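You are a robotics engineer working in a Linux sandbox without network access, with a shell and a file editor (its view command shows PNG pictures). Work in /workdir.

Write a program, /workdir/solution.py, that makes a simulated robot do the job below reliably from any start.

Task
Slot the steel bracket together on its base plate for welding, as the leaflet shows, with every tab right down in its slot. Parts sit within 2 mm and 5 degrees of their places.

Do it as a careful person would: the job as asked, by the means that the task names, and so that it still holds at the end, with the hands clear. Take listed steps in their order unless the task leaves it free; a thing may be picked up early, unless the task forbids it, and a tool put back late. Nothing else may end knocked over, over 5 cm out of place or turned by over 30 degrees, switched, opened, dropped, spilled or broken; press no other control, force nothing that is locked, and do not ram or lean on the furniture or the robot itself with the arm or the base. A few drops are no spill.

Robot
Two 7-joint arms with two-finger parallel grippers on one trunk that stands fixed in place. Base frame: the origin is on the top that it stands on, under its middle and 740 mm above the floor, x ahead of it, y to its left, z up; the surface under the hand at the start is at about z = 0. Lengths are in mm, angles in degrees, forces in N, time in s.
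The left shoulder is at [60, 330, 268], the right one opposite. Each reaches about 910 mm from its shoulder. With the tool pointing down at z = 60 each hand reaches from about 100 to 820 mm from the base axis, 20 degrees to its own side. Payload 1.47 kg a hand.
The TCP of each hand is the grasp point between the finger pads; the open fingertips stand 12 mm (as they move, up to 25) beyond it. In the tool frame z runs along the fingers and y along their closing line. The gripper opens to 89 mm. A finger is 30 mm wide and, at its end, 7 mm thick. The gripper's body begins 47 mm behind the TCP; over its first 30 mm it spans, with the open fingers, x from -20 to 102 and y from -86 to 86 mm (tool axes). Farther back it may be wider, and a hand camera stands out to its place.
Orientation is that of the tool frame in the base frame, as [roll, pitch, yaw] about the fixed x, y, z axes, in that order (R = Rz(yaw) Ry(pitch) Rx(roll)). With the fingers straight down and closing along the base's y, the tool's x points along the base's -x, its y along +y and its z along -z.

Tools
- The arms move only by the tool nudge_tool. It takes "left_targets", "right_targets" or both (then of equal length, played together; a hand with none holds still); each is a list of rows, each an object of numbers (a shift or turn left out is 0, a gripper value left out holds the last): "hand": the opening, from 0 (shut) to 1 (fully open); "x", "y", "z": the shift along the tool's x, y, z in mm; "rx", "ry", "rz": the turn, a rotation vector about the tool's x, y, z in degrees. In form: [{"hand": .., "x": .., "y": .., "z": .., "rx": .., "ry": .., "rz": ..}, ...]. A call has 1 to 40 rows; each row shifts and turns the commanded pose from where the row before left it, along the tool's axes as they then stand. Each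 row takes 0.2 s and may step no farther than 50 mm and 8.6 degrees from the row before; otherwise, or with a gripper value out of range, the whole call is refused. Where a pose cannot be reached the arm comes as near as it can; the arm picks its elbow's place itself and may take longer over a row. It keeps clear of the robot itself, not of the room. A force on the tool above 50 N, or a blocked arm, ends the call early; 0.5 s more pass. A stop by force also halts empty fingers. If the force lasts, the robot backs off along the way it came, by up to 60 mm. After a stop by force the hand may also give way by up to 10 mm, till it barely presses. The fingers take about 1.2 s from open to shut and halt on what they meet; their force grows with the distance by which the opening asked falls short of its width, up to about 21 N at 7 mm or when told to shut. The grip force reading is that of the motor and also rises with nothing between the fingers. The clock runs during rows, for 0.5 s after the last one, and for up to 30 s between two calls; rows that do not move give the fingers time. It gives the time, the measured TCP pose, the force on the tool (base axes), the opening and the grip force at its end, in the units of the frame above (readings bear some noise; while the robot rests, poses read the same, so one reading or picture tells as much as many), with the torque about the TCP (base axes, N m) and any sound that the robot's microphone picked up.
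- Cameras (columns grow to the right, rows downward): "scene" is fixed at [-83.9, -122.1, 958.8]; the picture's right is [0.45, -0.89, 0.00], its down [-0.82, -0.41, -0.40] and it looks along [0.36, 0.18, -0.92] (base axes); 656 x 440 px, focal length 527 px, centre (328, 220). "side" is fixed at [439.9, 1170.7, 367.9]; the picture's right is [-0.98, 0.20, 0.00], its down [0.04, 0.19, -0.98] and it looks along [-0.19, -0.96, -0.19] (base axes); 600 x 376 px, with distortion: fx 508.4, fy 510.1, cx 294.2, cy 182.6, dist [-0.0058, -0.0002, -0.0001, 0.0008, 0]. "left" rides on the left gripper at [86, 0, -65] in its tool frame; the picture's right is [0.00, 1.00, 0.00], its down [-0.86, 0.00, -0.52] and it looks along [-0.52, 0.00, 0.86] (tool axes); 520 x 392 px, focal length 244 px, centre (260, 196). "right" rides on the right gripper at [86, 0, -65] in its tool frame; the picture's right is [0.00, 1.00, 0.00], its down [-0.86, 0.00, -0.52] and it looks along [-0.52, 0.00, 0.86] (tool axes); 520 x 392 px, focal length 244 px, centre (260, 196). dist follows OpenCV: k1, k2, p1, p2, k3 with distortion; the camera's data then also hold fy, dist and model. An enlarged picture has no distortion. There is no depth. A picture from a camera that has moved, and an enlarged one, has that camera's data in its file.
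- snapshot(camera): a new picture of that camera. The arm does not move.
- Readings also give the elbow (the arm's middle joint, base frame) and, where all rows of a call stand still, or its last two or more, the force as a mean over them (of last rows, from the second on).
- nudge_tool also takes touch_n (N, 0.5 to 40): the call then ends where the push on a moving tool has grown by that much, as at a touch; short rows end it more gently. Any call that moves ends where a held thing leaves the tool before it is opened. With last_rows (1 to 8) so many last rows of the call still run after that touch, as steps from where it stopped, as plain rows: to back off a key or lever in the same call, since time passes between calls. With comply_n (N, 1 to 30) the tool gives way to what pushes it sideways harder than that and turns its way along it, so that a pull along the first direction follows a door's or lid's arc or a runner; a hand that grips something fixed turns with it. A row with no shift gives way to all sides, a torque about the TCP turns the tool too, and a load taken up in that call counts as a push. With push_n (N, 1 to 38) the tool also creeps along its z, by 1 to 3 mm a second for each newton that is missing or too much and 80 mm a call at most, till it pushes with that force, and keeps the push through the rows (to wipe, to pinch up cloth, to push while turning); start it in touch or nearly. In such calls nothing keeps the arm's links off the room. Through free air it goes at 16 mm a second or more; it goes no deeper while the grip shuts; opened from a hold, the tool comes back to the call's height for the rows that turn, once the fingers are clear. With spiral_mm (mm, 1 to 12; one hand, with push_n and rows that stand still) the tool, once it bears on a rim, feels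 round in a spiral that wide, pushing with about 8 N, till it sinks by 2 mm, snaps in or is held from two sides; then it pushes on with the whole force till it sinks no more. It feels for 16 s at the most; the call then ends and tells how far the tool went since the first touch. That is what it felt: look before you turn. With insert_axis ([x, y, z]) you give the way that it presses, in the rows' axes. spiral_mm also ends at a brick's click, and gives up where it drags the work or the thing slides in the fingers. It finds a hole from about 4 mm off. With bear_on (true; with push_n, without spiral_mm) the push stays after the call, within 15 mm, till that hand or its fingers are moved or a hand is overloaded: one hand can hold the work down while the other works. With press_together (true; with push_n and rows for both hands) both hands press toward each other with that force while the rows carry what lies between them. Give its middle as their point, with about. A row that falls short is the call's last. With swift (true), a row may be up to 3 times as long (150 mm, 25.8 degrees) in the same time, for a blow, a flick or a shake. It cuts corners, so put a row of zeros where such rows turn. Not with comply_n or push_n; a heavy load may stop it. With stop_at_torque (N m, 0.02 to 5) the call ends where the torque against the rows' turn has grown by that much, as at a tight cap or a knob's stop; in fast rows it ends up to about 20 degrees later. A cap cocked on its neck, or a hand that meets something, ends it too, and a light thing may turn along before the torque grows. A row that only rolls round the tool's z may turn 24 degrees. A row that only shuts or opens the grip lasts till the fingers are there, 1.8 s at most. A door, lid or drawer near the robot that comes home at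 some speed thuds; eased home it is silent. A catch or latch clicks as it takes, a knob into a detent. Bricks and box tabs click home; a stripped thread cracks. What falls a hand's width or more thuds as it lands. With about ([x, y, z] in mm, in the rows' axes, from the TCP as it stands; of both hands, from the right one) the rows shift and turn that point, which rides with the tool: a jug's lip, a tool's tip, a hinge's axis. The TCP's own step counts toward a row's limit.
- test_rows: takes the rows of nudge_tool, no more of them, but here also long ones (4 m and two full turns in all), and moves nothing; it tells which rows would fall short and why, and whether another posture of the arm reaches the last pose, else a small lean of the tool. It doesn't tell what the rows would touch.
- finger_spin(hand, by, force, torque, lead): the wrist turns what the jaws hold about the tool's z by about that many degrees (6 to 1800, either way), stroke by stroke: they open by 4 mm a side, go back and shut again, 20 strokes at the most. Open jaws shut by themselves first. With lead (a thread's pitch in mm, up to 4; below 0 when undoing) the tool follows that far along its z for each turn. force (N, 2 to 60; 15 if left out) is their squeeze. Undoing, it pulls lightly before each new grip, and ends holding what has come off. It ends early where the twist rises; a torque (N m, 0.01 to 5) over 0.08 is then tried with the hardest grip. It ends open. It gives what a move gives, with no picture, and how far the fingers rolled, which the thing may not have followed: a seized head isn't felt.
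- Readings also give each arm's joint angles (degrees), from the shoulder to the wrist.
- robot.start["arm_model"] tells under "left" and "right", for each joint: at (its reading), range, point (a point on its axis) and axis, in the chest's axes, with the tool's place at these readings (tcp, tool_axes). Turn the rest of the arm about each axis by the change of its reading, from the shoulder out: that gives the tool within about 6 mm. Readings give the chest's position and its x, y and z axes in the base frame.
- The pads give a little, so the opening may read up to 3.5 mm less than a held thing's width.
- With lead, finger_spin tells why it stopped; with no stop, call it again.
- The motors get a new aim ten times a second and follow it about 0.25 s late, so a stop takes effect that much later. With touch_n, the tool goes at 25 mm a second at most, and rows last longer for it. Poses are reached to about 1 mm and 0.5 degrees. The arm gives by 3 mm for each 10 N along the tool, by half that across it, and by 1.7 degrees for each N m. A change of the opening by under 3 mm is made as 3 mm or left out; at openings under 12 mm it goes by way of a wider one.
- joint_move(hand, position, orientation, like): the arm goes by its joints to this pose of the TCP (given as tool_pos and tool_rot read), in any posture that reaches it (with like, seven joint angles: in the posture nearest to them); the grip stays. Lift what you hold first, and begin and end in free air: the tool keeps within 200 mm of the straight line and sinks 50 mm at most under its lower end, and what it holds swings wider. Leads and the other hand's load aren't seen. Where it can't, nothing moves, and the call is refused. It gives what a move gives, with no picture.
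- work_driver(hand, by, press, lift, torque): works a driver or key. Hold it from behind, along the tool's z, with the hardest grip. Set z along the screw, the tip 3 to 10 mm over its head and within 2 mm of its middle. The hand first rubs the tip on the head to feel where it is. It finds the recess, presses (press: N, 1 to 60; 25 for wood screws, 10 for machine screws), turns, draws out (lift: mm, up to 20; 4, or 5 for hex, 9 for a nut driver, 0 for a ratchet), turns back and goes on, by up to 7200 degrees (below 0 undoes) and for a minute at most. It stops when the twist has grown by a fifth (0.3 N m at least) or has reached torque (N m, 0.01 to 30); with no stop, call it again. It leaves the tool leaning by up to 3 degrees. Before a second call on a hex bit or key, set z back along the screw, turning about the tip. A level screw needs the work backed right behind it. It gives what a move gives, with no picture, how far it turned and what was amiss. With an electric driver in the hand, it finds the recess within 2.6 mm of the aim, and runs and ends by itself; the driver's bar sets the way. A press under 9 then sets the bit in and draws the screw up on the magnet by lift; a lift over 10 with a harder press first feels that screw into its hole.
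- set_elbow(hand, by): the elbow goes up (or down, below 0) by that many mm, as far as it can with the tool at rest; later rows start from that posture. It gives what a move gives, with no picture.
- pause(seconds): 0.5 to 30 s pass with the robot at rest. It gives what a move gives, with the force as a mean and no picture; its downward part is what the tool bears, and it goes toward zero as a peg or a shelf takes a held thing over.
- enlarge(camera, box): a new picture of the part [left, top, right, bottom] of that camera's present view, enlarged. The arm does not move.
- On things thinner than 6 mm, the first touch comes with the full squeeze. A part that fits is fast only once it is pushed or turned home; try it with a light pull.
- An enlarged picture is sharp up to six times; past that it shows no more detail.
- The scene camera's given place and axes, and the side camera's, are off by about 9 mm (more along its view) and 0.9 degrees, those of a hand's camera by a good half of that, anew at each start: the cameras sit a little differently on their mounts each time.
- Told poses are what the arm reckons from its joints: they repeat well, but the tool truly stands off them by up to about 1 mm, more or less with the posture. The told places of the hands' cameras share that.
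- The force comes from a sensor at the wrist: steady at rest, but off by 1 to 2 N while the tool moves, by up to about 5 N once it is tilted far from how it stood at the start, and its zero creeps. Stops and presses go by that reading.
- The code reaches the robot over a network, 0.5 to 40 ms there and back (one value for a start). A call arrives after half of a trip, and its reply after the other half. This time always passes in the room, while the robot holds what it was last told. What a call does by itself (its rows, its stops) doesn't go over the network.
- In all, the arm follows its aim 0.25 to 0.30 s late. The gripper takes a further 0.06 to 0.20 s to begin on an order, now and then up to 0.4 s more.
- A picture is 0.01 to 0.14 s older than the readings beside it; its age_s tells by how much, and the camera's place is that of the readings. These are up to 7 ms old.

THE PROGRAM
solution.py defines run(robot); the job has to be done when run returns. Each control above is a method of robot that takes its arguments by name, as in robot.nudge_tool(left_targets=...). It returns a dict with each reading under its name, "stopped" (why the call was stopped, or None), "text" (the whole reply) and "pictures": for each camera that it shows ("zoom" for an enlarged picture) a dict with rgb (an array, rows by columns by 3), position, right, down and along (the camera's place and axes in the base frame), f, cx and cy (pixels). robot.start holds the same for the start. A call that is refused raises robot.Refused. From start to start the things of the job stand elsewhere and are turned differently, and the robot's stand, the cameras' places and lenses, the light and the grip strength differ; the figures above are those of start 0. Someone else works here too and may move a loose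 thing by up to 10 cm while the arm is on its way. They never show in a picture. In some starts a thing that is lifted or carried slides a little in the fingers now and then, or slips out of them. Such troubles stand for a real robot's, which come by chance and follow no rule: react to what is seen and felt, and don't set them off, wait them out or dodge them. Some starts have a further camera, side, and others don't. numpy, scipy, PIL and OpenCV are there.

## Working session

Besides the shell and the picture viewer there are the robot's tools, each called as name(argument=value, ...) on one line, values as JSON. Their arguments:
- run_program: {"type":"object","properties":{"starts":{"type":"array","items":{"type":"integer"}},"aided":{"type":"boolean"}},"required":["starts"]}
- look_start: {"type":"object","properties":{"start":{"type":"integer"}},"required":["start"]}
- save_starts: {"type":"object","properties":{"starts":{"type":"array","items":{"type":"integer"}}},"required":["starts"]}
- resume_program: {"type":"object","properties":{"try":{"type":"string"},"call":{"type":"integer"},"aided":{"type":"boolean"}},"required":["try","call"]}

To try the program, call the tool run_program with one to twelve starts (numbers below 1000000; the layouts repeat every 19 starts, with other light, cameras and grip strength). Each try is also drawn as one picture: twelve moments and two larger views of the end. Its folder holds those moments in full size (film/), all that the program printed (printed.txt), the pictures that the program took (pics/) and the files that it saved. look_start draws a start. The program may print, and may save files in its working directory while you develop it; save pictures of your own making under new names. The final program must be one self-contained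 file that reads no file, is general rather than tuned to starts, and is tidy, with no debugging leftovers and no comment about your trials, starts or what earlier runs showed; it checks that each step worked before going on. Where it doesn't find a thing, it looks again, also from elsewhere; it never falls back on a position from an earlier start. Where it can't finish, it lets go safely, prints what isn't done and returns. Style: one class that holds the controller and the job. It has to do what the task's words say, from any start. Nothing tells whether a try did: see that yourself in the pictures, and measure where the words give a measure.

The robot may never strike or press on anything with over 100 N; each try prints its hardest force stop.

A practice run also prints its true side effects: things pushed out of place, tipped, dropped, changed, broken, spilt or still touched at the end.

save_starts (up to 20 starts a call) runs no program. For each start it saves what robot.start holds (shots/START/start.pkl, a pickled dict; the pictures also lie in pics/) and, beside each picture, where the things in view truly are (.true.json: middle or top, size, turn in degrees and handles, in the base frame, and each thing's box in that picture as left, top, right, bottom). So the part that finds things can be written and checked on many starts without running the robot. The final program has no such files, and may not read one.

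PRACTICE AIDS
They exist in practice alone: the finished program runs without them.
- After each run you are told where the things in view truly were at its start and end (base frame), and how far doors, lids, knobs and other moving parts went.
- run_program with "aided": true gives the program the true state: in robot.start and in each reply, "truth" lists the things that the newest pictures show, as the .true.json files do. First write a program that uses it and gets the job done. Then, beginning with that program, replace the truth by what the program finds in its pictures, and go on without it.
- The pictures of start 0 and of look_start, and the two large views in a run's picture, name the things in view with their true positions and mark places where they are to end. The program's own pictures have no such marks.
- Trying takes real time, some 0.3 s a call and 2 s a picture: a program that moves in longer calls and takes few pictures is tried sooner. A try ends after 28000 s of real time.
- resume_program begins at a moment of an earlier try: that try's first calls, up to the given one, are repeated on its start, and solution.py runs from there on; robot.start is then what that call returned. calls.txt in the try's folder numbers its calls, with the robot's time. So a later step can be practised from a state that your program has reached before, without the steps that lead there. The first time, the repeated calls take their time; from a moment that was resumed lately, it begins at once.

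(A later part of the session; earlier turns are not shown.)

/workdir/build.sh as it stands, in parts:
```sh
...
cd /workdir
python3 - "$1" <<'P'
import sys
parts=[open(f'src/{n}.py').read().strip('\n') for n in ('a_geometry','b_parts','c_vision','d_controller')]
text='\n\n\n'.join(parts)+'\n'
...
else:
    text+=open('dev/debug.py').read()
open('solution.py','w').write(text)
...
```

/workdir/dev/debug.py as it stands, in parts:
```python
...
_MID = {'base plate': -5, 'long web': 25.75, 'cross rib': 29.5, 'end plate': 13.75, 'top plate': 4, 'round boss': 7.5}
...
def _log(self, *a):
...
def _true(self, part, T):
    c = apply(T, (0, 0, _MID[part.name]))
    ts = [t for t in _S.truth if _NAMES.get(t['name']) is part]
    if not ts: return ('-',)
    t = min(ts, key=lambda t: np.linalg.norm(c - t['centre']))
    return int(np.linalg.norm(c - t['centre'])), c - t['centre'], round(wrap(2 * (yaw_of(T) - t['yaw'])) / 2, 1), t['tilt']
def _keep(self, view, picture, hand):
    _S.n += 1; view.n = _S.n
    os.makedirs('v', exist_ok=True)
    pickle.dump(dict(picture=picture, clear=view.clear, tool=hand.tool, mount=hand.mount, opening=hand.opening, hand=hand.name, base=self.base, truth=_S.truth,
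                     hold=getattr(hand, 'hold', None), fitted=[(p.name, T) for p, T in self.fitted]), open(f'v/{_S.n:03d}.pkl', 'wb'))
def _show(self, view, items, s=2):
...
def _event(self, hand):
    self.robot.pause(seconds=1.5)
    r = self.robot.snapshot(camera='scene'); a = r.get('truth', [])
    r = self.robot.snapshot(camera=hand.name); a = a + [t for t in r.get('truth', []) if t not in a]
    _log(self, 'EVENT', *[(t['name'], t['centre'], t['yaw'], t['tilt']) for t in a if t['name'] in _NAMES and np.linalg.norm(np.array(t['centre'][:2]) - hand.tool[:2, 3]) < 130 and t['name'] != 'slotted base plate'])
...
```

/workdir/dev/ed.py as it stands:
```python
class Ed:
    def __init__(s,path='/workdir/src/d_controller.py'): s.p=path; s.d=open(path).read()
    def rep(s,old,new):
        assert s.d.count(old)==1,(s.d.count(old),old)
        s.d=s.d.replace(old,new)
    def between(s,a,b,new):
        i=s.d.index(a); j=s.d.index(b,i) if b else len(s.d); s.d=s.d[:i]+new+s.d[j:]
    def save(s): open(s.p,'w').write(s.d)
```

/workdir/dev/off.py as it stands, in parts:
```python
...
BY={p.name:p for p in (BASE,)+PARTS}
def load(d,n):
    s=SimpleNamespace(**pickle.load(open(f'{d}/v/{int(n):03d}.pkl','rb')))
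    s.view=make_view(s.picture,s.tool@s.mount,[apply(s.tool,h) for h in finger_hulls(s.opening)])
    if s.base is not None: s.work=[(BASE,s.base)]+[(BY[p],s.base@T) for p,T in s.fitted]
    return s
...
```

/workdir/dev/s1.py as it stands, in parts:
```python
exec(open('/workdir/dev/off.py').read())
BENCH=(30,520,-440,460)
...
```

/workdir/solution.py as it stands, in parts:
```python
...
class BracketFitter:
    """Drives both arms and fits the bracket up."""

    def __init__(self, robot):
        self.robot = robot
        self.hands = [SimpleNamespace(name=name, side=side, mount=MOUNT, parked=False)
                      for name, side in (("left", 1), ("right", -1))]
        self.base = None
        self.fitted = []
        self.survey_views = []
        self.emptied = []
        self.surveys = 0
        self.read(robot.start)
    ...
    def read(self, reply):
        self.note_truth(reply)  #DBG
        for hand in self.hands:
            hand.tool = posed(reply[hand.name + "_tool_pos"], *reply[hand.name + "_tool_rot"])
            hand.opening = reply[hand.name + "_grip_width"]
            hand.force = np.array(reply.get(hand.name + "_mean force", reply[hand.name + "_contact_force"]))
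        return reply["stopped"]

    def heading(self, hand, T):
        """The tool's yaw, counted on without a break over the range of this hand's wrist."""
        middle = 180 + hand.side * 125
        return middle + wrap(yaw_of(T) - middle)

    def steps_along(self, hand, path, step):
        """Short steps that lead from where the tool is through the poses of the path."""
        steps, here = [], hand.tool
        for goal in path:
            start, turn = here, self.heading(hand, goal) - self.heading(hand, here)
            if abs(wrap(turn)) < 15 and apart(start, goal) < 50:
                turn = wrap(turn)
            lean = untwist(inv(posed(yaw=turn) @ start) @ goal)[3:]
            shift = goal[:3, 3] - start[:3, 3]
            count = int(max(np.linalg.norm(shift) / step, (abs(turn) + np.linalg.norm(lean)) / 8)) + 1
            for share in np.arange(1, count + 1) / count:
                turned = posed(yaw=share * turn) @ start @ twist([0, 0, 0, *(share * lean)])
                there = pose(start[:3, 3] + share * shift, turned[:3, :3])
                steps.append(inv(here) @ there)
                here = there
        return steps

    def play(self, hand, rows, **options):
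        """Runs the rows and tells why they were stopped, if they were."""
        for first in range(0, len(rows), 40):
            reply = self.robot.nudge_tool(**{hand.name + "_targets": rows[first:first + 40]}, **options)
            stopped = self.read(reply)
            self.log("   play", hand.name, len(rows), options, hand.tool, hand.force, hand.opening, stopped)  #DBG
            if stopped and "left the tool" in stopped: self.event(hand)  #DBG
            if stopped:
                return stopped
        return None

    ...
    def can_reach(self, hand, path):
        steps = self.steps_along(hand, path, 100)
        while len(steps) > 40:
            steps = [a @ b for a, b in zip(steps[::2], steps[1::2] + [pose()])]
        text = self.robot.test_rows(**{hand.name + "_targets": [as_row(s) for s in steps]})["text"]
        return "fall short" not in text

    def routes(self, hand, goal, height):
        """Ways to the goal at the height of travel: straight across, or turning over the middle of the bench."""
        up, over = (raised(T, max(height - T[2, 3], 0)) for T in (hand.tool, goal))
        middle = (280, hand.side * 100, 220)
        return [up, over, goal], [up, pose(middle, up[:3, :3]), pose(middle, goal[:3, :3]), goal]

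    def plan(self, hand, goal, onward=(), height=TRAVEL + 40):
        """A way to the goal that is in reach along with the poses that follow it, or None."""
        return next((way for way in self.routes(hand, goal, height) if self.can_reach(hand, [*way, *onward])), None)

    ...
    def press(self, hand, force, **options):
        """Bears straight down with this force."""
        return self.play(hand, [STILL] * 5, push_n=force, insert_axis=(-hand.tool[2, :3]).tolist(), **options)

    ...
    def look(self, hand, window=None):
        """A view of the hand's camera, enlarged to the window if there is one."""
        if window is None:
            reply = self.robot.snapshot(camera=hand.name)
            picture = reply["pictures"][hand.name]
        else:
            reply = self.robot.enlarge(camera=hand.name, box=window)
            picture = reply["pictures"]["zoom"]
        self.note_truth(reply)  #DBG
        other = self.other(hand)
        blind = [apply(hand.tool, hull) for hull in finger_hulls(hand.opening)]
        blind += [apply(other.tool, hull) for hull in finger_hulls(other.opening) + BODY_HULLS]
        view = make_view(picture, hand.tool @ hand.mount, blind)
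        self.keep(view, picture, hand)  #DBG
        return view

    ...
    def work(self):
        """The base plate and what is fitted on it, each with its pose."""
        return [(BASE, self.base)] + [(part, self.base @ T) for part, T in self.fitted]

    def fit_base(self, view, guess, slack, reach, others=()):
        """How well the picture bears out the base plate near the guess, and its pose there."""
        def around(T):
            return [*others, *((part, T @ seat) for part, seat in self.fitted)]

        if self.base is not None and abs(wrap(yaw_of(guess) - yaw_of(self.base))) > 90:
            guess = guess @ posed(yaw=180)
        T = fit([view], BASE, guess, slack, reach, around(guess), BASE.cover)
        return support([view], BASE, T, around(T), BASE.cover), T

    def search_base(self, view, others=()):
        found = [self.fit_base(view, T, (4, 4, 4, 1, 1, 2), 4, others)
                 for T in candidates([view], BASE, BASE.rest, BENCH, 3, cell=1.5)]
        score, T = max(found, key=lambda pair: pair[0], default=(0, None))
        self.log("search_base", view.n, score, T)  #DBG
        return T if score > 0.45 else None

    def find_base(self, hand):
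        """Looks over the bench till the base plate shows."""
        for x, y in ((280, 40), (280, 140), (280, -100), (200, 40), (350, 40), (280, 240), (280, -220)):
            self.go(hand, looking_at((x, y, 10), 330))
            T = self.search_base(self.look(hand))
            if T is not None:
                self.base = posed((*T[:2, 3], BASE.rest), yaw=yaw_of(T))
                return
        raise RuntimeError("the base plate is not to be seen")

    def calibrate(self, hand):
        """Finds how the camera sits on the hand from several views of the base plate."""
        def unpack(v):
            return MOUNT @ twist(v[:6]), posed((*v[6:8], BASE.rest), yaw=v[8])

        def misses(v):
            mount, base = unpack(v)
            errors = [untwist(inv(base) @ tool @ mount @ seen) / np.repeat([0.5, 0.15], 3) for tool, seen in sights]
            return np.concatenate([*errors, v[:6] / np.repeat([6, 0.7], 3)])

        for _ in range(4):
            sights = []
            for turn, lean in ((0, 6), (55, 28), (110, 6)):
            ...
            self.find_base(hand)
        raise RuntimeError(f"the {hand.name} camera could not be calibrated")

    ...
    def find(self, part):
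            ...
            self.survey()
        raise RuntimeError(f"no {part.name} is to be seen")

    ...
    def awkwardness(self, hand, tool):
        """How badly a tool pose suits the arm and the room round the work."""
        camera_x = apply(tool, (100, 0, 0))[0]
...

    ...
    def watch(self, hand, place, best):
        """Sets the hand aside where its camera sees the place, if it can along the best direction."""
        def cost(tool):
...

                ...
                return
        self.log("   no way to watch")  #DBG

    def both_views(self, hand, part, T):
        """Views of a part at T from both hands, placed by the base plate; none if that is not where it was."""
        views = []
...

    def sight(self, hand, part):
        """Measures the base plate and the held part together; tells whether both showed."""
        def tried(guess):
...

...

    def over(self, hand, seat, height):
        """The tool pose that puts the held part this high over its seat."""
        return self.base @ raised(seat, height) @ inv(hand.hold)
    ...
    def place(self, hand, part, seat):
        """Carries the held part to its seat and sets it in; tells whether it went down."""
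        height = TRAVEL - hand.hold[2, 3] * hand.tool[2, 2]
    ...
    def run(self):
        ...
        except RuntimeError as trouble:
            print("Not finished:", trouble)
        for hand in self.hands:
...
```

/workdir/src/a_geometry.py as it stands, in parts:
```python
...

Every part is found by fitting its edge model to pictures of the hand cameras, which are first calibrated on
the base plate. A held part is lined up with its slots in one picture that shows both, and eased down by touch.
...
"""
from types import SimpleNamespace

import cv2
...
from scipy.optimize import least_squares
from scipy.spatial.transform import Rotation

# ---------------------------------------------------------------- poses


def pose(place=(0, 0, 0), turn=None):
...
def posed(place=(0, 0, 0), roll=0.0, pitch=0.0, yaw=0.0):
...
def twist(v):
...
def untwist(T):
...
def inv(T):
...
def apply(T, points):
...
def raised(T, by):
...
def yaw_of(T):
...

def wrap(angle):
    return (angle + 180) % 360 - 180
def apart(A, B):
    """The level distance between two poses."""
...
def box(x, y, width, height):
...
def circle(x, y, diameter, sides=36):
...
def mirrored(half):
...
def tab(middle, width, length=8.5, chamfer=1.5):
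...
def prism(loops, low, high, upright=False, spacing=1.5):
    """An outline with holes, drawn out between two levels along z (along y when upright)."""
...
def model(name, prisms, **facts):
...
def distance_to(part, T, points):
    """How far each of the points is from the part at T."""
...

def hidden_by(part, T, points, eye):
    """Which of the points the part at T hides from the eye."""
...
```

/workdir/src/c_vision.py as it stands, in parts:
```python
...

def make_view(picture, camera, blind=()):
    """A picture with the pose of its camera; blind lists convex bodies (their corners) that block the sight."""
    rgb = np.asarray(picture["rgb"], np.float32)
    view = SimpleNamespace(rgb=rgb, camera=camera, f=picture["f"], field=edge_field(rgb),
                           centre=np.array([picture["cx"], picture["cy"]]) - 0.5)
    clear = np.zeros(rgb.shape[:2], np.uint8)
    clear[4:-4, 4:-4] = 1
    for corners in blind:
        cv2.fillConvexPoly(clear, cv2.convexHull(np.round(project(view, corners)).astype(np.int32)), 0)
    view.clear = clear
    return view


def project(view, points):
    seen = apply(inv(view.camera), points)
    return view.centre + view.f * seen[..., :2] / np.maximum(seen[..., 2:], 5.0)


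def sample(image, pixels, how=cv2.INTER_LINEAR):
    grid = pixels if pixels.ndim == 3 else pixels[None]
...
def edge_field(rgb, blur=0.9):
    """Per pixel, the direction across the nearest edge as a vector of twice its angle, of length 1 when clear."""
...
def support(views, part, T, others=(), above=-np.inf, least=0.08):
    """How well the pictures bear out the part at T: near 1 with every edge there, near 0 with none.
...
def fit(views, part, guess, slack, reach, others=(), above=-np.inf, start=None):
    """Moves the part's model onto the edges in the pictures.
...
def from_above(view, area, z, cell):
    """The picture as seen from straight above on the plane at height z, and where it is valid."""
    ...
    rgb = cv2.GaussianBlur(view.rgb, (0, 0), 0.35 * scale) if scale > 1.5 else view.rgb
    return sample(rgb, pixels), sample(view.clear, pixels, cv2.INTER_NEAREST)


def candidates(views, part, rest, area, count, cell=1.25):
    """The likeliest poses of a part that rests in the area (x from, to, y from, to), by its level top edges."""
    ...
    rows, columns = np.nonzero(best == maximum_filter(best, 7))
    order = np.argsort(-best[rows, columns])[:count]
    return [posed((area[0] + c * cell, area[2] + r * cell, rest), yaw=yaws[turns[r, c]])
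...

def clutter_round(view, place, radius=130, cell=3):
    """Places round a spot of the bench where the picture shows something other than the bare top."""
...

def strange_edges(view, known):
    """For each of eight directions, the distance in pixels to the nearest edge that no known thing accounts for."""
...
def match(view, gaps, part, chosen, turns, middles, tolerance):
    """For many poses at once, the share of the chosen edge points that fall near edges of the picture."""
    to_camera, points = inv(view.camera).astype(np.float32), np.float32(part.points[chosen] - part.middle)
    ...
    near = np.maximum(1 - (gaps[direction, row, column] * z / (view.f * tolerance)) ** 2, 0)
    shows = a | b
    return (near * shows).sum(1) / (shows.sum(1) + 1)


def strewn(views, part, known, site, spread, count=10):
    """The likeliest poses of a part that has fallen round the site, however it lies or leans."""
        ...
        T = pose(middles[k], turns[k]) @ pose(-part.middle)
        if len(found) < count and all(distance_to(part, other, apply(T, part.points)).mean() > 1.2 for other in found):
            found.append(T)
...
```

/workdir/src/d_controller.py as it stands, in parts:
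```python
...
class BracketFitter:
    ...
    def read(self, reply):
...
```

View /tmp/a.png

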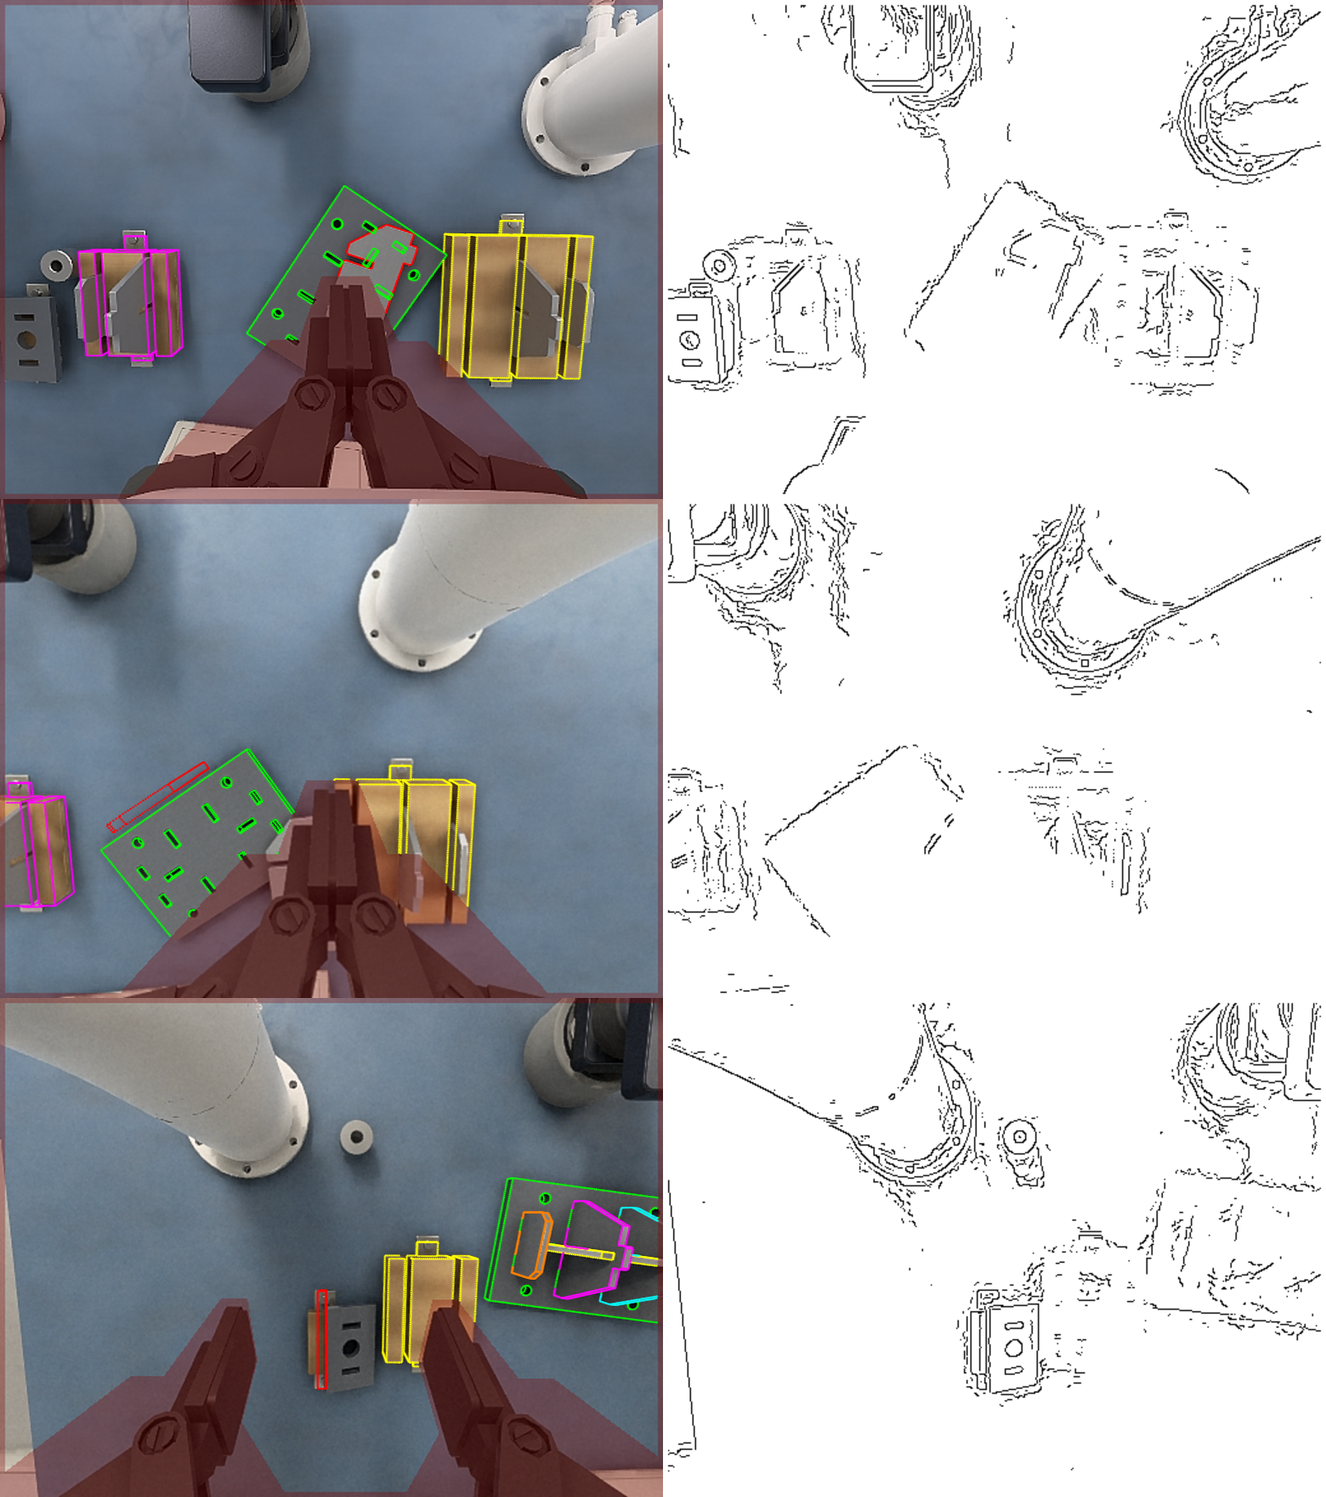

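```bash
cd /workdir && cat > src/b_parts.py <<'P'
# ---------------------------------------------------------------- the parts
# A part's origin is the middle of the face that it stands on when fitted; the base plate's is on its top.
# rest: height of the origin where the part is kept; cover: level of the part up to which it is hidden there;
# grip: usual place along the part and height of the fingertips; stages: heights over the seat at which it meets
# the work, from the first on; seats: in the base plate's frame; pinches: the pairs of opposite faces that fingers
# can close on, the usual pair first.


def pinch(middle, width, patch, leans, roll=180, pitch=0):
    """Opposite faces this far apart, with the size of the patch that both pads touch, for fingers that come
    with this roll and pitch and may lean that far about their closing line."""
    return SimpleNamespace(frame=posed(middle, roll, pitch), width=width, patch=patch, leans=leans)


def on_edge(middle, width, length):
    """The top and bottom edges of an upright plate, for fingers that come towards its face."""
    return [pinch(middle, width, (length, 6), 45, -90, pitch) for pitch in (0, 180)]


SLOT = 6.7
BASE = model("base plate", [prism(
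    [box(0, 0, 190, 130)] + [box(a * 48, 0, 20.7, SLOT) for a in (-1, 1)]
    + [hole for a in (-1, 1) for b in (-1, 1)
       for hole in (box(a * 25, b * 32, SLOT, 20.7), box(a * 74, b * 19, SLOT, 14.7), circle(a * 58, b * 49, 11, 18))],
    -10, 0, spacing=2.0)], rest=10.0, cover=-3, turn_step=2)
WEB = model("long web", [prism([mirrored(
    tab(48, 20) + [(70, 0), (70, 30), (40, 60), (29.9, 60), (28.4, 58.5), (28.4, 29.5), (21.6, 29.5), (21.6, 58.5),
                   (20.1, 60)])], -3, 3, upright=True)],
    rest=14.8, cover=11, turn_step=3, weight=3.5, grip=(0, 34), stages=(8.5,), seats=[posed()],
    pinches=[pinch((0, 0, 30), 6, (140, 60), 180), *on_edge((0, 0, 30), 60, 72)])
RIB = model("cross rib", [prism([mirrored(
    [(3.4, 30.5), (3.4, 1.5), (4.9, 0)] + tab(32, 20) + [(50, 0), (50, 12), (27, 60), (10, 60), (10, 66), (8.5, 67.5)]
)], -3, 3, upright=True)],
    rest=14.8, cover=11, turn_step=4, weight=2.3, grip=(-23, 29), stages=(60, 29.5, 8.5),
    seats=[posed((a * 25, 0, 0), yaw=90) for a in (-1, 1)],
    pinches=[pinch((0, 0, 30), 6, (100, 60), 180), *on_edge((0, 0, 33.75), 67.5, 22),
             *on_edge((-26, 0, 25.75), 68.5, 22), *on_edge((26, 0, 25.75), 68.5, 22)])
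END = model("end plate", [prism([mirrored(tab(19, 14) + [(32, 0), (32, 28), (24, 36)])], -3, 3, True, 1.0)],
            rest=14.8, cover=11, turn_step=4, weight=1.0, grip=(-23, 13), stages=(8.5,),
            seats=[posed((a * 74, 0, 0), yaw=90) for a in (-1, 1)],
            pinches=[pinch((0, 0, 18), 6, (64, 36), 180), *on_edge((-19, 0, 13.75), 44.5, 12),
                     *on_edge((19, 0, 13.75), 44.5, 12), *(pinch((0, 0, 14), 64, (28, 6), 45, -90, p) for p in (-90, 90))])
TOP = model("top plate", [prism(
    [box(0, 0, 92, 56), box(-25, 0, SLOT, 20.7), box(25, 0, SLOT, 20.7), circle(0, 0, 18.7)], 0, 8)],
    rest=12.0, cover=2, turn_step=3, weight=2.9, grip=(0, -8), stages=(7.5,), seats=[posed((0, 0, 60))],
    pinches=[pinch((0, 0, 4), 56, (92, 8), 45), *(pinch((0, 0, 4), 8, (92, 56), 90, -90, p) for p in (0, 180))])
BOSS = model("round boss", [prism([circle(0, 0, 32, 72), circle(0, 0, 12.6)], 0, 21.3),
                            prism([circle(0, 0, 18), circle(0, 0, 12)], -7, 0)],
             rest=7.0, cover=2, turn_step=180, weight=1.3, grip=(0, 3), stages=(7,), seats=[posed((0, 0, 68))],
             pinches=[pinch((0, 0, 10.6), 32, (1, 21), 180)])
PARTS = (WEB, RIB, END, TOP, BOSS)


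def clamps(length):
    return [prism([box(side * (length / 2 + 7.5), 0, 15, 22)], 0, 3, spacing=2.0) for side in (-1, 1)]


def rack(length, grooves):
    """A wooden rack with grooves 50 mm apart."""
    edge = 25 * grooves - 5
    walls = [-edge, *(50 * k - 25 * (grooves - 1) + side for k in range(grooves) for side in (-3.75, 3.75)), edge]
    lands = [prism([box(0, (a + b) / 2, length, b - a)], 0, 24, spacing=2.0) for a, b in zip(walls[::2], walls[1::2])]
    return model("rack", lands + clamps(length), rest=0.0, cover=8, turn_step=3)


FIXTURES = (rack(150, 3), rack(110, 2),
            model("block", [prism([box(0, 0, 70, 36)], 0, 12)] + clamps(70), rest=0.0, cover=1, turn_step=4))


def turns_of(part):
    """The turns about its upright axis that leave a part the same."""
    return [posed(yaw=yaw) for yaw in range(0, 360, 15 if part is BOSS else 180)]


def off_seat(part, seat, T):
    """How far a part at T is from a seat: sideways, in height and in angle."""
    miss = min((untwist(inv(seat @ turn) @ T) for turn in turns_of(part)), key=lambda miss: abs(miss[5]))
    return np.linalg.norm(miss[:2]), abs(miss[2]), np.linalg.norm(miss[3:5] if part is BOSS else miss[3:])
P
cat > src/b2_hand.py <<'P'
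# ---------------------------------------------------------------- the hand and its grips

MOUNT = pose((86, 0, -65), np.array([[0, 1, 0], [-0.8559, 0, -0.5171], [-0.5171, 0, 0.8559]]).T)
BODY_HULLS = [list(product((-40, 40), (-55, 55), (-60, -280))), list(product((20, 104), (-25, 25), (-45, -100)))]
WAY_IN = (0, 7, 16, 28, 45)


def tip_length(opening):
    """How far the fingertips stand beyond the TCP."""
    return np.sqrt(55 ** 2 - (opening / 2 - 9) ** 2) - 30


def finger_hulls(opening, grow=0.0):
    """Convex bodies round the fingers and their links, in the tool's frame."""
    tip, inner, outer = tip_length(opening) + grow / 2, opening / 2, opening / 2 + grow
    finger = [(inner, tip), (outer + 7, tip), (outer + 14, tip - 8), (inner, tip - 45), (outer + 14, tip - 45)]
    links = [(inner, tip - 36), (outer + 20, tip - 34), (0, -55), (outer + 43, -55), (outer + 25, -77)]
    return [[(x, side * y, z) for x in (-15 - grow, 15 + grow) for y, z in shape]
            for side in (-1, 1) for shape in (finger, links)]


@lru_cache(maxsize=None)
def hand_shape(opening):
    """Points all over the hand, and the planes that bound each of its convex bodies."""
    hulls = [ConvexHull(corners) for corners in finger_hulls(opening) + BODY_HULLS]
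    lines = [hull.points[list(pair)] for hull in hulls
             for pair in {pair for face in hull.simplices for pair in combinations(sorted(face), 2)}]
    points = [np.linspace(a, b, int(np.linalg.norm(a - b) / (4 if max(a[2], b[2]) > -40 else 9)) + 2) for a, b in lines]
    return np.concatenate(points), [hull.equations for hull in hulls]


def swept(tool, opening, backs=(0,)):
    """Points all over the hand, at these distances back from a tool pose."""
    return np.concatenate([apply(tool, hand_shape(opening)[0] - (0, 0, back)) for back in backs])


def gap_to_things(things, points):
    gaps = [50.0]
    for thing, T in things:
        near = np.linalg.norm(points - apply(T, thing.middle), axis=1) < thing.radius + 10
        if near.any():
            gaps.append(distance_to(thing, T, points[near]).min())
    return min(gaps)


def gap_to_hand(tool, opening, points):
    points = apply(inv(tool), points)
    return min((points @ planes[:, :3].T + planes[:, 3]).max(1).min() for planes in hand_shape(opening)[1])


def make_grip(part, tips, width, cost):
    """A grip: the tool's pose in the part's frame, and whether the part can be set into its seat with it."""
    tool = tips @ pose((0, 0, -tip_length(width)))
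    fits = tool[2, 2] < -0.85 and abs(tool[1, 1]) > 0.99 and (part is BOSS or apply(inv(tool), part.middle)[0] > -3)
    if fits:
        work = [(BASE, pose())] + [(p, seat) for p in PARTS for seat in p.seats if seat is not part.seats[0]]
        work = [(p, T) for p, T in work if (BASE, *PARTS).index(p) <= PARTS.index(part) + 1]
        fits = gap_to_things(work, swept(part.seats[0] @ tool, width + 10)) > 2.5
    return SimpleNamespace(tool=tool, width=width, cost=cost, fits=fits)


def grips_by(part, faces):
    """The grips on a pair of faces that can bear the part however it is turned."""
    xs, zs = (np.linspace(-size / 2, size / 2, int(size) + 1) for size in faces.patch)
    patch = apply(faces.frame, [(x, 0, z) for x in xs for z in zs])
    if faces.width < 10:
        patch = patch[distance_to(part, pose(), patch) == 0]
    for lean in range(-faces.leans, min(faces.leans, 179) + 1, 15):
        aim = faces.frame @ posed(pitch=lean)
        places, middle = apply(inv(aim), patch)[:, ::2], apply(inv(aim), part.middle)[::2]
        for offset in range(-48, 49, 8 if faces.width < 10 else 4):
            strip = places[np.abs(places[:, 0] - offset) < 14]
            for depth in ((16, 22, 29) if faces.width < 10 else (5.5, 7.5, 10, 16)) if len(strip) else ():
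                tip = strip[:, 1].min() + depth
                touch = strip[strip[:, 1] < tip - 0.4]
                centre = touch.mean(0)
                hold = 42 * np.linalg.norm(touch - centre, axis=1).mean()
                strain = part.weight * np.linalg.norm(centre - middle) / (hold + 1)
                if strain < 0.45 and hold > 80:
                    cost = 0.5 + 3 * strain + 4 / (tip - centre[1] + 2) + abs(centre[0] - offset) / 12
                    yield make_grip(part, aim @ pose((offset, 0, tip)), faces.width, cost)


@lru_cache(maxsize=None)
def grips_of(name):
    """All grips on a part, the usual one first."""
    part = next(part for part in PARTS if part.name == name)
    usual = make_grip(part, posed((part.grip[0], 0, part.grip[1]), roll=180), part.pinches[0].width, 0)
    grips = [grip for faces in part.pinches for grip in grips_by(part, faces)
             if gap_to_things([(part, pose())], swept(grip.tool, grip.width + 4)) > 1.5]
    return [usual, *sorted(grips, key=lambda grip: grip.cost)]


def takeovers(part, tool, width):
    """Grips by which the other hand can take over, and then fit, a part that is held with this tool pose."""
    holder = swept(tool, width)
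    options = product([grip for grip in grips_of(part.name) if grip.fits], turns_of(part)[::6 if part is BOSS else 1])
    for grip, turn in options:
        if (gap_to_hand(turn @ grip.tool, grip.width + 12, holder) > 3
                and gap_to_hand(tool, width, swept(turn @ grip.tool, grip.width + 12, WAY_IN[::2])) > 3
                and gap_to_hand(turn @ grip.tool, grip.width, swept(tool, width + 10, WAY_IN[::2])) > 3):
            yield turn, grip
P
python3 - <<'P'
exec(open('dev/ed.py').read())
e=Ed('/workdir/src/a_geometry.py')
e.rep("from types import SimpleNamespace\n","from functools import lru_cache\nfrom itertools import combinations, islice, product\nfrom types import SimpleNamespace\n")
e.rep("from scipy.spatial.transform","from scipy.spatial import ConvexHull\nfrom scipy.spatial.transform")
e.save()
e=Ed('/workdir/src/b2_hand.py')
e.rep('''        work = [(BASE, pose())] + [(p, seat) for p in PARTS for seat in p.seats if seat is not part.seats[0]]
        work = [(p, T) for p, T in work if (BASE, *PARTS).index(p) <= PARTS.index(part) + 1]
''','''        earlier = PARTS[:[p.name for p in PARTS].index(part.name) + 1]
        work = [(BASE, pose())] + [(p, seat) for p in earlier for seat in p.seats if seat is not part.seats[0]]
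''')
e.save()
P
cat > dev/g1.py <<'P'
import time
for f in ('src/a_geometry.py','src/b_parts.py','src/b2_hand.py'): exec(open('/workdir/'+f).read())
np.set_printoptions(precision=1,suppress=True,linewidth=170)
def desc(g,turn=np.eye(4)):
    t=turn@g.tool
    return f"w{g.width} tips{apply(t,(0,0,tip_length(g.width)))} z{t[:3,2]} x{t[:3,0]} c{g.cost:.2f}"
for p in PARTS:
    t=time.time(); G=grips_of(p.name); print(p.name,len(G),'fits',sum(g.fits for g in G),G[0].fits,round(time.time()-t,1))
    t=time.time(); n=0
    sel=[g for g in G if not g.fits and (abs(g.tool[1,2])>0.99 if p is not BOSS else True)]
    if p is BOSS: sel=[g for g in sel if abs(g.tool[2,2])<0.01 or g.tool[2,2]>0.85]
    else: sel=[g for g in sel if apply(g.tool,(0,0,tip_length(g.width)))[1]<3 or p is TOP]
    for g in sel:
        k=next(takeovers(p,g.tool,g.width),None)
        if k and n<(12 if p is BOSS else 4): print('   ',desc(g),'->',desc(k[1],k[0]))
        n+=k is not None
    print('   ',n,'of',len(sel),round(time.time()-t,1))
P
python3 dev/g1.py
```

```text
long web 872 fits 81 True 0.3
    w60 tips[ 0.   2.5 30. ] z[0. 1. 0.] x[1. 0. 0.] c1.32 -> w6 tips[-36.2  -0.   28.7] z[ 0.5 -0.  -0.9] x[0.9 0.  0.5] c1.89
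    w60 tips[ 0.   2.5 30. ] z[ 0.  1. -0.] x[-1.  0. -0.] c1.32 -> w6 tips[-36.2  -0.   28.7] z[ 0.5 -0.  -0.9] x[0.9 0.  0.5] c1.89
    w60 tips[-4.   2.5 30. ] z[0. 1. 0.] x[1. 0. 0.] c1.44 -> w6 tips[25.9 -0.  33.8] z[-0.3  0.  -1. ] x[-1.   0.   0.3] c1.78
    w60 tips[ 4.   2.5 30. ] z[0. 1. 0.] x[1. 0. 0.] c1.44 -> w6 tips[-25.9   0.   33.8] z[ 0.3 -0.  -1. ] x[1.  0.  0.3] c1.78
    22 of 22 0.6
cross rib 1277 fits 48 True 0.4
    w67.5 tips[ 0.   2.5 33.8] z[0. 1. 0.] x[1. 0. 0.] c1.31 -> w6 tips[-19.1   0.   31.1] z[ 0.5 -0.  -0.9] x[0.9 0.  0.5] c1.36
    w67.5 tips[ 0.   2.5 33.8] z[ 0.  1. -0.] x[-1.  0. -0.] c1.31 -> w6 tips[-19.1   0.   31.1] z[ 0.5 -0.  -0.9] x[0.9 0.  0.5] c1.36
    w67.5 tips[-4.   2.5 33.8] z[0. 1. 0.] x[1. 0. 0.] c1.58 -> w6 tips[19.1 -0.  31.1] z[-0.5  0.  -0.9] x[-0.9  0.   0.5] c1.36
    w67.5 tips[ 4.   2.5 33.8] z[0. 1. 0.] x[1. 0. 0.] c1.58 -> w6 tips[-19.1   0.   31.1] z[ 0.5 -0.  -0.9] x[0.9 0.  0.5] c1.36
    18 of 18 0.1
end plate 2339 fits 25 True 0.4
    w44.5 tips[-19.    2.5  13.8] z[0. 1. 0.] x[1. 0. 0.] c1.66 -> w6 tips[23. -0. 13.] z[ 0.  0. -1.] x[-1.  0.  0.] c0.00
    w44.5 tips[-19.    2.5  13.8] z[ 0.  1. -0.] x[-1.  0. -0.] c1.66 -> w6 tips[23. -0. 13.] z[ 0.  0. -1.] x[-1.  0.  0.] c0.00
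    w44.5 tips[19.   2.5 13.8] z[0. 1. 0.] x[1. 0. 0.] c1.66 -> w6 tips[-23.   0.  13.] z[ 0. -0. -1.] x[1. 0. 0.] c0.00
    w44.5 tips[19.   2.5 13.8] z[ 0.  1. -0.] x[-1.  0. -0.] c1.66 -> w6 tips[-23.   0.  13.] z[ 0. -0. -1.] x[1. 0. 0.] c0.00
    44 of 62 0.9
top plate 1129 fits 172 True 0.3
    w8 tips[0. 1. 4.] z[0. 1. 0.] x[1. 0. 0.] c1.03 -> w56 tips[-36.  -0.  -8.] z[ 0. -0. -1.] x[1. 0. 0.] c1.97
    w8 tips[0. 1. 4.] z[ 0.  1. -0.] x[-1.  0. -0.] c1.03 -> w56 tips[-36.  -0.  -8.] z[ 0. -0. -1.] x[1. 0. 0.] c1.97
    w8 tips[ 0. -6.  4.] z[0. 1. 0.] x[1. 0. 0.] c1.18 -> w56 tips[-36.  -0.  -8.] z[ 0. -0. -1.] x[1. 0. 0.] c1.97
    w8 tips[-0. -6.  4.] z[ 0.  1. -0.] x[-1.  0. -0.] c1.18 -> w56 tips[-36.  -0.  -8.] z[ 0. -0. -1.] x[1. 0. 0.] c1.97
    70 of 70 2.1
round boss 727 fits 82 True 0.2
    w32 tips[-0.   0.  16.1] z[-0.  0.  1.] x[-1. -0. -0.] c0.89 -> w32 tips[0. 0. 3.] z[ 0. -0. -1.] x[0. 1. 0.] c0.00
    w32 tips[-1.5  0.  16.1] z[-0.3  0.   1. ] x[-1.  -0.  -0.3] c0.96 -> w32 tips[0. 0. 3.] z[ 0. -0. -1.] x[0. 1. 0.] c0.00
    w32 tips[ 1.5  0.  16.1] z[0.3 0.  1. ] x[-1.   0.   0.3] c0.96 -> w32 tips[0. 0. 3.] z[ 0. -0. -1.] x[0. 1. 0.] c0.00
    w32 tips[-3.3  0.  16.4] z[-0.5  0.   0.9] x[-0.9 -0.  -0.5] c1.00 -> w32 tips[-0.   0.  11.1] z[ 0. -0. -1.] x[0. 1. 0.] c1.37
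    w32 tips[ 3.3  0.  16.4] z[0.5 0.  0.9] x[-0.9  0.   0.5] c1.00 -> w32 tips[-0.   0.  11.1] z[ 0. -0. -1.] x[0. 1. 0.] c1.37
    w32 tips[ 0.  -0.  10.1] z[-0.  0.  1.] x[-1. -0. -0.] c1.12 -> w32 tips[0. 0. 3.] z[ 0. -0. -1.] x[0. 1. 0.] c0.00
    w32 tips[-5.3  0.  15.1] z[-0.3  0.   1. ] x[-1.  -0.  -0.3] c1.18 -> w32 tips[-0.  -3.8 11.9] z[ 0.  -0.3 -1. ] x[ 0.   1.  -0.3] c1.57
    w32 tips[ 5.3  0.  15.1] z[0.3 0.  1. ] x[-1.   0.   0.3] c1.18 -> w32 tips[-0.  -3.8 11.9] z[ 0.  -0.3 -1. ] x[ 0.   1.  -0.3] c1.57
    w32 tips[-6.8  0.  14.4] z[-0.5  0.   0.9] x[-0.9 -0.  -0.5] c1.19 -> w32 tips[-0.   0.  11.1] z[ 0. -0. -1.] x[0. 1. 0.] c1.37
    w32 tips[ 6.8  0.  14.4] z[0.5 0.  0.9] x[-0.9  0.   0.5] c1.19 -> w32 tips[-0.   0.  11.1] z[ 0. -0. -1.] x[0. 1. 0.] c1.37
    w32 tips[-15.5  -0.    2.6] z[-1. -0. -0.] x[ 0. -0. -1.] c1.21 -> w32 tips[ 0.  12.9 20.2] z[ 0.   0.5 -0.9] x[0.  0.9 0.5] c2.65
    w32 tips[ 4.   0.  16.1] z[-0.  0.  1.] x[-1. -0. -0.] c1.22 -> w32 tips[-0.  -3.8 12. ] z[-0.  -0.5 -0.9] x[-0.  -0.9  0.5] c1.44
    113 of 189 20.0
```

```bash
cd /workdir && python3 - <<'P'
exec(open('dev/ed.py').read())
e=Ed('/workdir/src/b2_hand.py')
e.rep('''        fits = gap_to_things(work, swept(part.seats[0] @ tool, width + 10)) > 2.5
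''','''        fits = gap_to_things(work, swept(part.seats[0] @ tool, width + 10)) > 2.5
        cost += lean_of(tool) / 25
''')
e.between('def takeovers',None,'''def takeovers(part, tool, width):
    """Grips by which the other hand can take over, and then fit, a part that is held with this tool pose."""
    shut, leaving = swept(tool, width), swept(tool, width + 10, WAY_IN[::2])
    for grip, turn in product([grip for grip in grips_of(part.name) if grip.fits], turns_of(part, 90)):
        taker = turn @ grip.tool
        if (gap_to_hand(taker, grip.width, shut) > 3 and gap_to_hand(taker, grip.width, leaving) > 3
                and gap_to_hand(tool, width, swept(taker, grip.width + 12, WAY_IN[::2])) > 3):
            yield turn, grip
''')
e.save()
e=Ed('/workdir/src/b_parts.py')
e.rep('''def turns_of(part):''','''def turns_of(part, step=15):''')
e.rep("360, 15 if part","360, step if part")
e.save()
e=Ed('/workdir/src/a_geometry.py')
e.rep('''def wrap(angle):''','''def lean_of(T):
    """How far a tool is from pointing straight down."""
    return float(np.degrees(np.arccos(np.clip(-T[2, 2], -1, 1))))


def wrap(angle):''')
e.save()
e=Ed('/workdir/src/c_vision.py')
e.between('def make_view','def project','''def make_view(picture, camera, blind=()):
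    """A picture with the pose of its camera; blind lists convex bodies (their corners) that block the sight."""
    rgb = np.asarray(picture["rgb"], np.float32)
    view = SimpleNamespace(rgb=rgb, camera=camera, f=picture["f"], field=edge_field(rgb),
                           centre=np.array([picture["cx"], picture["cy"]]) - 0.5,
                           clear=np.zeros(rgb.shape[:2], np.uint8))
    view.clear[4:-4, 4:-4] = 1
    return blinded(view, blind)


def blinded(view, bodies):
    """The view without what these convex bodies cover."""
    clear = view.clear.copy()
    for corners in bodies:
        cv2.fillConvexPoly(clear, cv2.convexHull(np.round(project(view, corners)).astype(np.int32)), 0)
    return SimpleNamespace(**{**vars(view), "clear": clear})


''')
e.between('def clutter_round','def strange_edges','''def strange_heights(views, known, area, cell):
    """A map of how high unknown things on the bench may stand: the wider they are, the higher."""
    seen = bare = False
    for view in views:
        view = blinded(view, [apply(T, 1.15 * thing.points - 0.15 * thing.middle) for thing, T in known])
        rgb, valid = from_above(view, area, 0, cell)
        hue = rgb / (rgb.sum(2, keepdims=True) + 30)
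        seen = seen | (valid > 0)
        bare = bare | (valid > 0) & (np.linalg.norm(hue - np.median(hue[valid > 0], 0), axis=2) < 0.07)
    inward = cv2.distanceTransform(np.uint8(seen & ~bare), cv2.DIST_L2, 3) * cell
    return np.clip(3 * (inward - 8), 0, 200)


''')
e.rep('''    shows = a | b
    return (near * shows).sum(1) / (shows.sum(1) + 1)
''','''    shows = a | b
    x, y = ((v - v.mean(1, keepdims=True)) * z for v in (x, y))
    breadth = ((x * x).mean(1) * (y * y).mean(1) - (x * y).mean(1) ** 2 + 1) ** 0.125
    return breadth * (near * shows).sum(1) / (shows.sum(1) + 1)
''')
e.rep('''"""For many poses at once, the share of the chosen edge points that fall near edges of the picture."""''','''"""For many poses at once, how many of the chosen edge points fall near edges; seen edge-on, they count less."""''')
e.save()
P
cat > src/d_controller.py <<'P'
# ---------------------------------------------------------------- the robot

BENCH = (30, 520, -440, 460)
MAPPED, MAP_CELL = (-40, 680, -560, 560), 4
BETWEEN_FINGERS = [70, 24, 450, 310]
TRAVEL = 105
STILL = {"x": 0}


def looking_at(point, distance, yaw=180.0, lean=6.0):
    """A tool pose, short of the bench's far side, whose camera is aimed at the point; lean is from straight above."""
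    turn = posed(roll=180, yaw=yaw) @ posed(pitch=31 - lean)
    tool = pose(np.array(point) - apply(turn @ MOUNT, (0, 0, distance))) @ turn
    x, _, z = apply(tool, [(0, 0, 15), (100, 0, -65)]).T
    return pose((min(np.min(375 + z / 3 - x), 0), 0, 0)) @ tool


def backed(tool, by):
    return tool @ pose((0, 0, -by))


def as_row(step):
    return dict(zip(("x", "y", "z", "rx", "ry", "rz"), untwist(step).tolist()))


class BracketFitter:
    """Drives both arms and fits the bracket up.

    A part that leaves a hand raises InterruptedError with the place where that happened; RuntimeError ends the job.
    """

    def __init__(self, robot):
        self.robot = robot
        self.hands = [SimpleNamespace(name=name, side=side, mount=MOUNT, parked=False, load=None)
                      for name, side in (("left", 1), ("right", -1))]
        self.base = None
        self.fitted = []
        self.fixtures = []
        self.loose = []
        self.homes = {}
        self.balked = []
        self.survey_views = []
        self.heights = None
        self.rounds = count()
        self.read(robot.start)

    # ------------------------------------------------------------ moving

    def read(self, reply):
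        self.note_truth(reply)  #DBG
        for hand in self.hands:
            hand.tool = posed(reply[hand.name + "_tool_pos"], *reply[hand.name + "_tool_rot"])
            hand.opening = reply[hand.name + "_grip_width"]
            hand.force = np.array(reply.get(hand.name + "_mean force", reply[hand.name + "_contact_force"]))  #DBG
        return reply["stopped"]

    def heading(self, hand, T):
        """The tool's yaw, counted on without a break over the range of this hand's wrist."""
        middle = 180 + hand.side * 125
        return middle + wrap(yaw_of(T) - middle)

    def steps_along(self, hand, path, step):
        """Short steps that lead from where the tool is through the poses of the path."""
        steps, here = [], hand.tool
        for goal in path:
            start, turn = here, self.heading(hand, goal) - self.heading(hand, here)
            if abs(wrap(turn)) < 15 and apart(start, goal) < 50:
                turn = wrap(turn)
            lean = untwist(inv(posed(yaw=turn) @ start) @ goal)[3:]
            shift = goal[:3, 3] - start[:3, 3]
            pieces = int(max(np.linalg.norm(shift) / step, (abs(turn) + np.linalg.norm(lean)) / 8)) + 1
            for share in np.arange(1, pieces + 1) / pieces:
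                turned = posed(yaw=share * turn) @ start @ twist([0, 0, 0, *(share * lean)])
                there = pose(start[:3, 3] + share * shift, turned[:3, :3])
                steps.append(inv(here) @ there)
                here = there
        return steps

    def play(self, hand, rows, **options):
        """Runs the rows and tells why they were stopped, if they were."""
        stopped = None
        rows = self.sabotage(hand, rows, options)  #DBG
        for first in range(0, len(rows), 40):
            stopped = self.read(self.robot.nudge_tool(**{hand.name + "_targets": rows[first:first + 40]}, **options))
            self.log("   play", hand.name, len(rows), options, hand.tool, hand.force, hand.opening, stopped)  #DBG
            if stopped:
                break
        if stopped and "left the tool" in stopped:
            self.read(self.robot.pause(seconds=1.0))
        self.sabotaged(hand)  #DBG
        for holder in self.hands:
            if holder.load and holder.opening < holder.load.width - 3.7:
                site, holder.load = apply(holder.tool @ holder.load.hold, holder.load.part.middle), None
                self.event(holder)  #DBG
                raise InterruptedError(site)
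        return stopped

    def move(self, hand, *path, step=35, spread=False, **options):
        """Leads the tool along the path; with spread, empty fingers open on the way."""
        rows = [as_row(s) for s in self.steps_along(hand, path, step)] + [STILL] * 2
        if spread and not hand.load and hand.opening < 80:
            rows[0]["hand"] = 1.0
            rows += [STILL] * (9 - len(rows))
        hand.parked = False
        return self.play(hand, rows, **options)

    def can_reach(self, hand, path):
        steps = self.steps_along(hand, path, 100)
        while len(steps) > 40:
            steps = [a @ b for a, b in zip(steps[::2], steps[1::2] + [pose()])]
        text = self.robot.test_rows(**{hand.name + "_targets": [as_row(s) for s in steps]})["text"]
        if "fall short" in text: self.log("      short", hand.name, path[-1], text[:150])  #DBG
        return "fall short" not in text

    def routes(self, hand, goal, height):
        """Ways to the goal at the height of travel: straight across, or turning over the middle of the bench."""
        up, over = (raised(T, max(height - T[2, 3], 0)) for T in (hand.tool, goal))
        middle = (280, hand.side * 100, 220)
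        return [up, over, goal], [up, pose(middle, up[:3, :3]), pose(middle, goal[:3, :3]), goal]

    def plan(self, hand, goal, onward=(), height=TRAVEL + 40):
        """A way to the goal that is in reach along with the poses that follow it, or None."""
        return next((way for way in self.routes(hand, goal, height) if self.can_reach(hand, [*way, *onward])), None)

    def go(self, hand, goal):
        """Takes an empty hand to where it is to look from."""
        self.park(self.other(hand))
        way = self.plan(hand, goal)
        if way is None: self.log("   no way", hand.name, goal)  #DBG
        self.move(hand, *(way or self.routes(hand, goal, TRAVEL + 40)[0]), spread=True)

    def other(self, hand):
        return self.hands[hand is self.hands[0]]

    def nearer(self, place):
        return self.hands[int(place[1] < 0)]

    def park(self, hand):
        if not hand.parked:
            aside = posed((300, hand.side * 450, 300), roll=180, yaw=180)
            self.move(hand, *self.routes(hand, aside, 230)[0], spread=True)
            hand.parked = True

    def set_opening(self, hand, opening):
        self.play(hand, [{"hand": min(opening / 88.0, 1.0)}] + [STILL] * 3)

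    def press(self, hand, force, **options):
        """Bears straight down with this force."""
        return self.play(hand, [STILL] * 5, push_n=force, insert_axis=(-hand.tool[2, :3]).tolist(), **options)

    # ------------------------------------------------------------ looking

    def look(self, hand, window=None):
        """A view of the hand's camera, enlarged to the window if there is one."""
        if window is None:
            reply = self.robot.snapshot(camera=hand.name)
            picture = reply["pictures"][hand.name]
        else:
            reply = self.robot.enlarge(camera=hand.name, box=window)
            picture = reply["pictures"]["zoom"]
        self.note_truth(reply)  #DBG
        other = self.other(hand)
        blind = [apply(hand.tool, hull) for hull in finger_hulls(hand.opening, 2)]
        blind += [apply(other.tool, hull) for hull in finger_hulls(other.opening, 2) + BODY_HULLS]
        view = make_view(picture, hand.tool @ hand.mount, blind)
        self.keep(view, picture, hand)  #DBG
        return view

    def look_closely(self, hand, place, radius):
        """An enlarged view of what lies within the radius of a place."""
        picture = self.robot.start["pictures"][hand.name]
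        size = np.array(picture["rgb"].shape[1::-1])
        seen = apply(inv(hand.tool @ hand.mount), place)
        seen[2] = max(seen[2], 20)
        half = size * min(picture["f"] * radius / seen[2] / size[1], 0.5)
        middle = np.clip(size / 2 + picture["f"] * seen[:2] / seen[2], half, size - half)
        return self.look(hand, np.r_[middle - half, middle + half].round().astype(int).tolist())

    def work(self):
        """The base plate and what is fitted on it, each with its pose."""
        return [(BASE, self.base)] + [(part, self.base @ T) for part, T in self.fitted]

    def things(self):
        """All that is known to be on the bench, each with its pose."""
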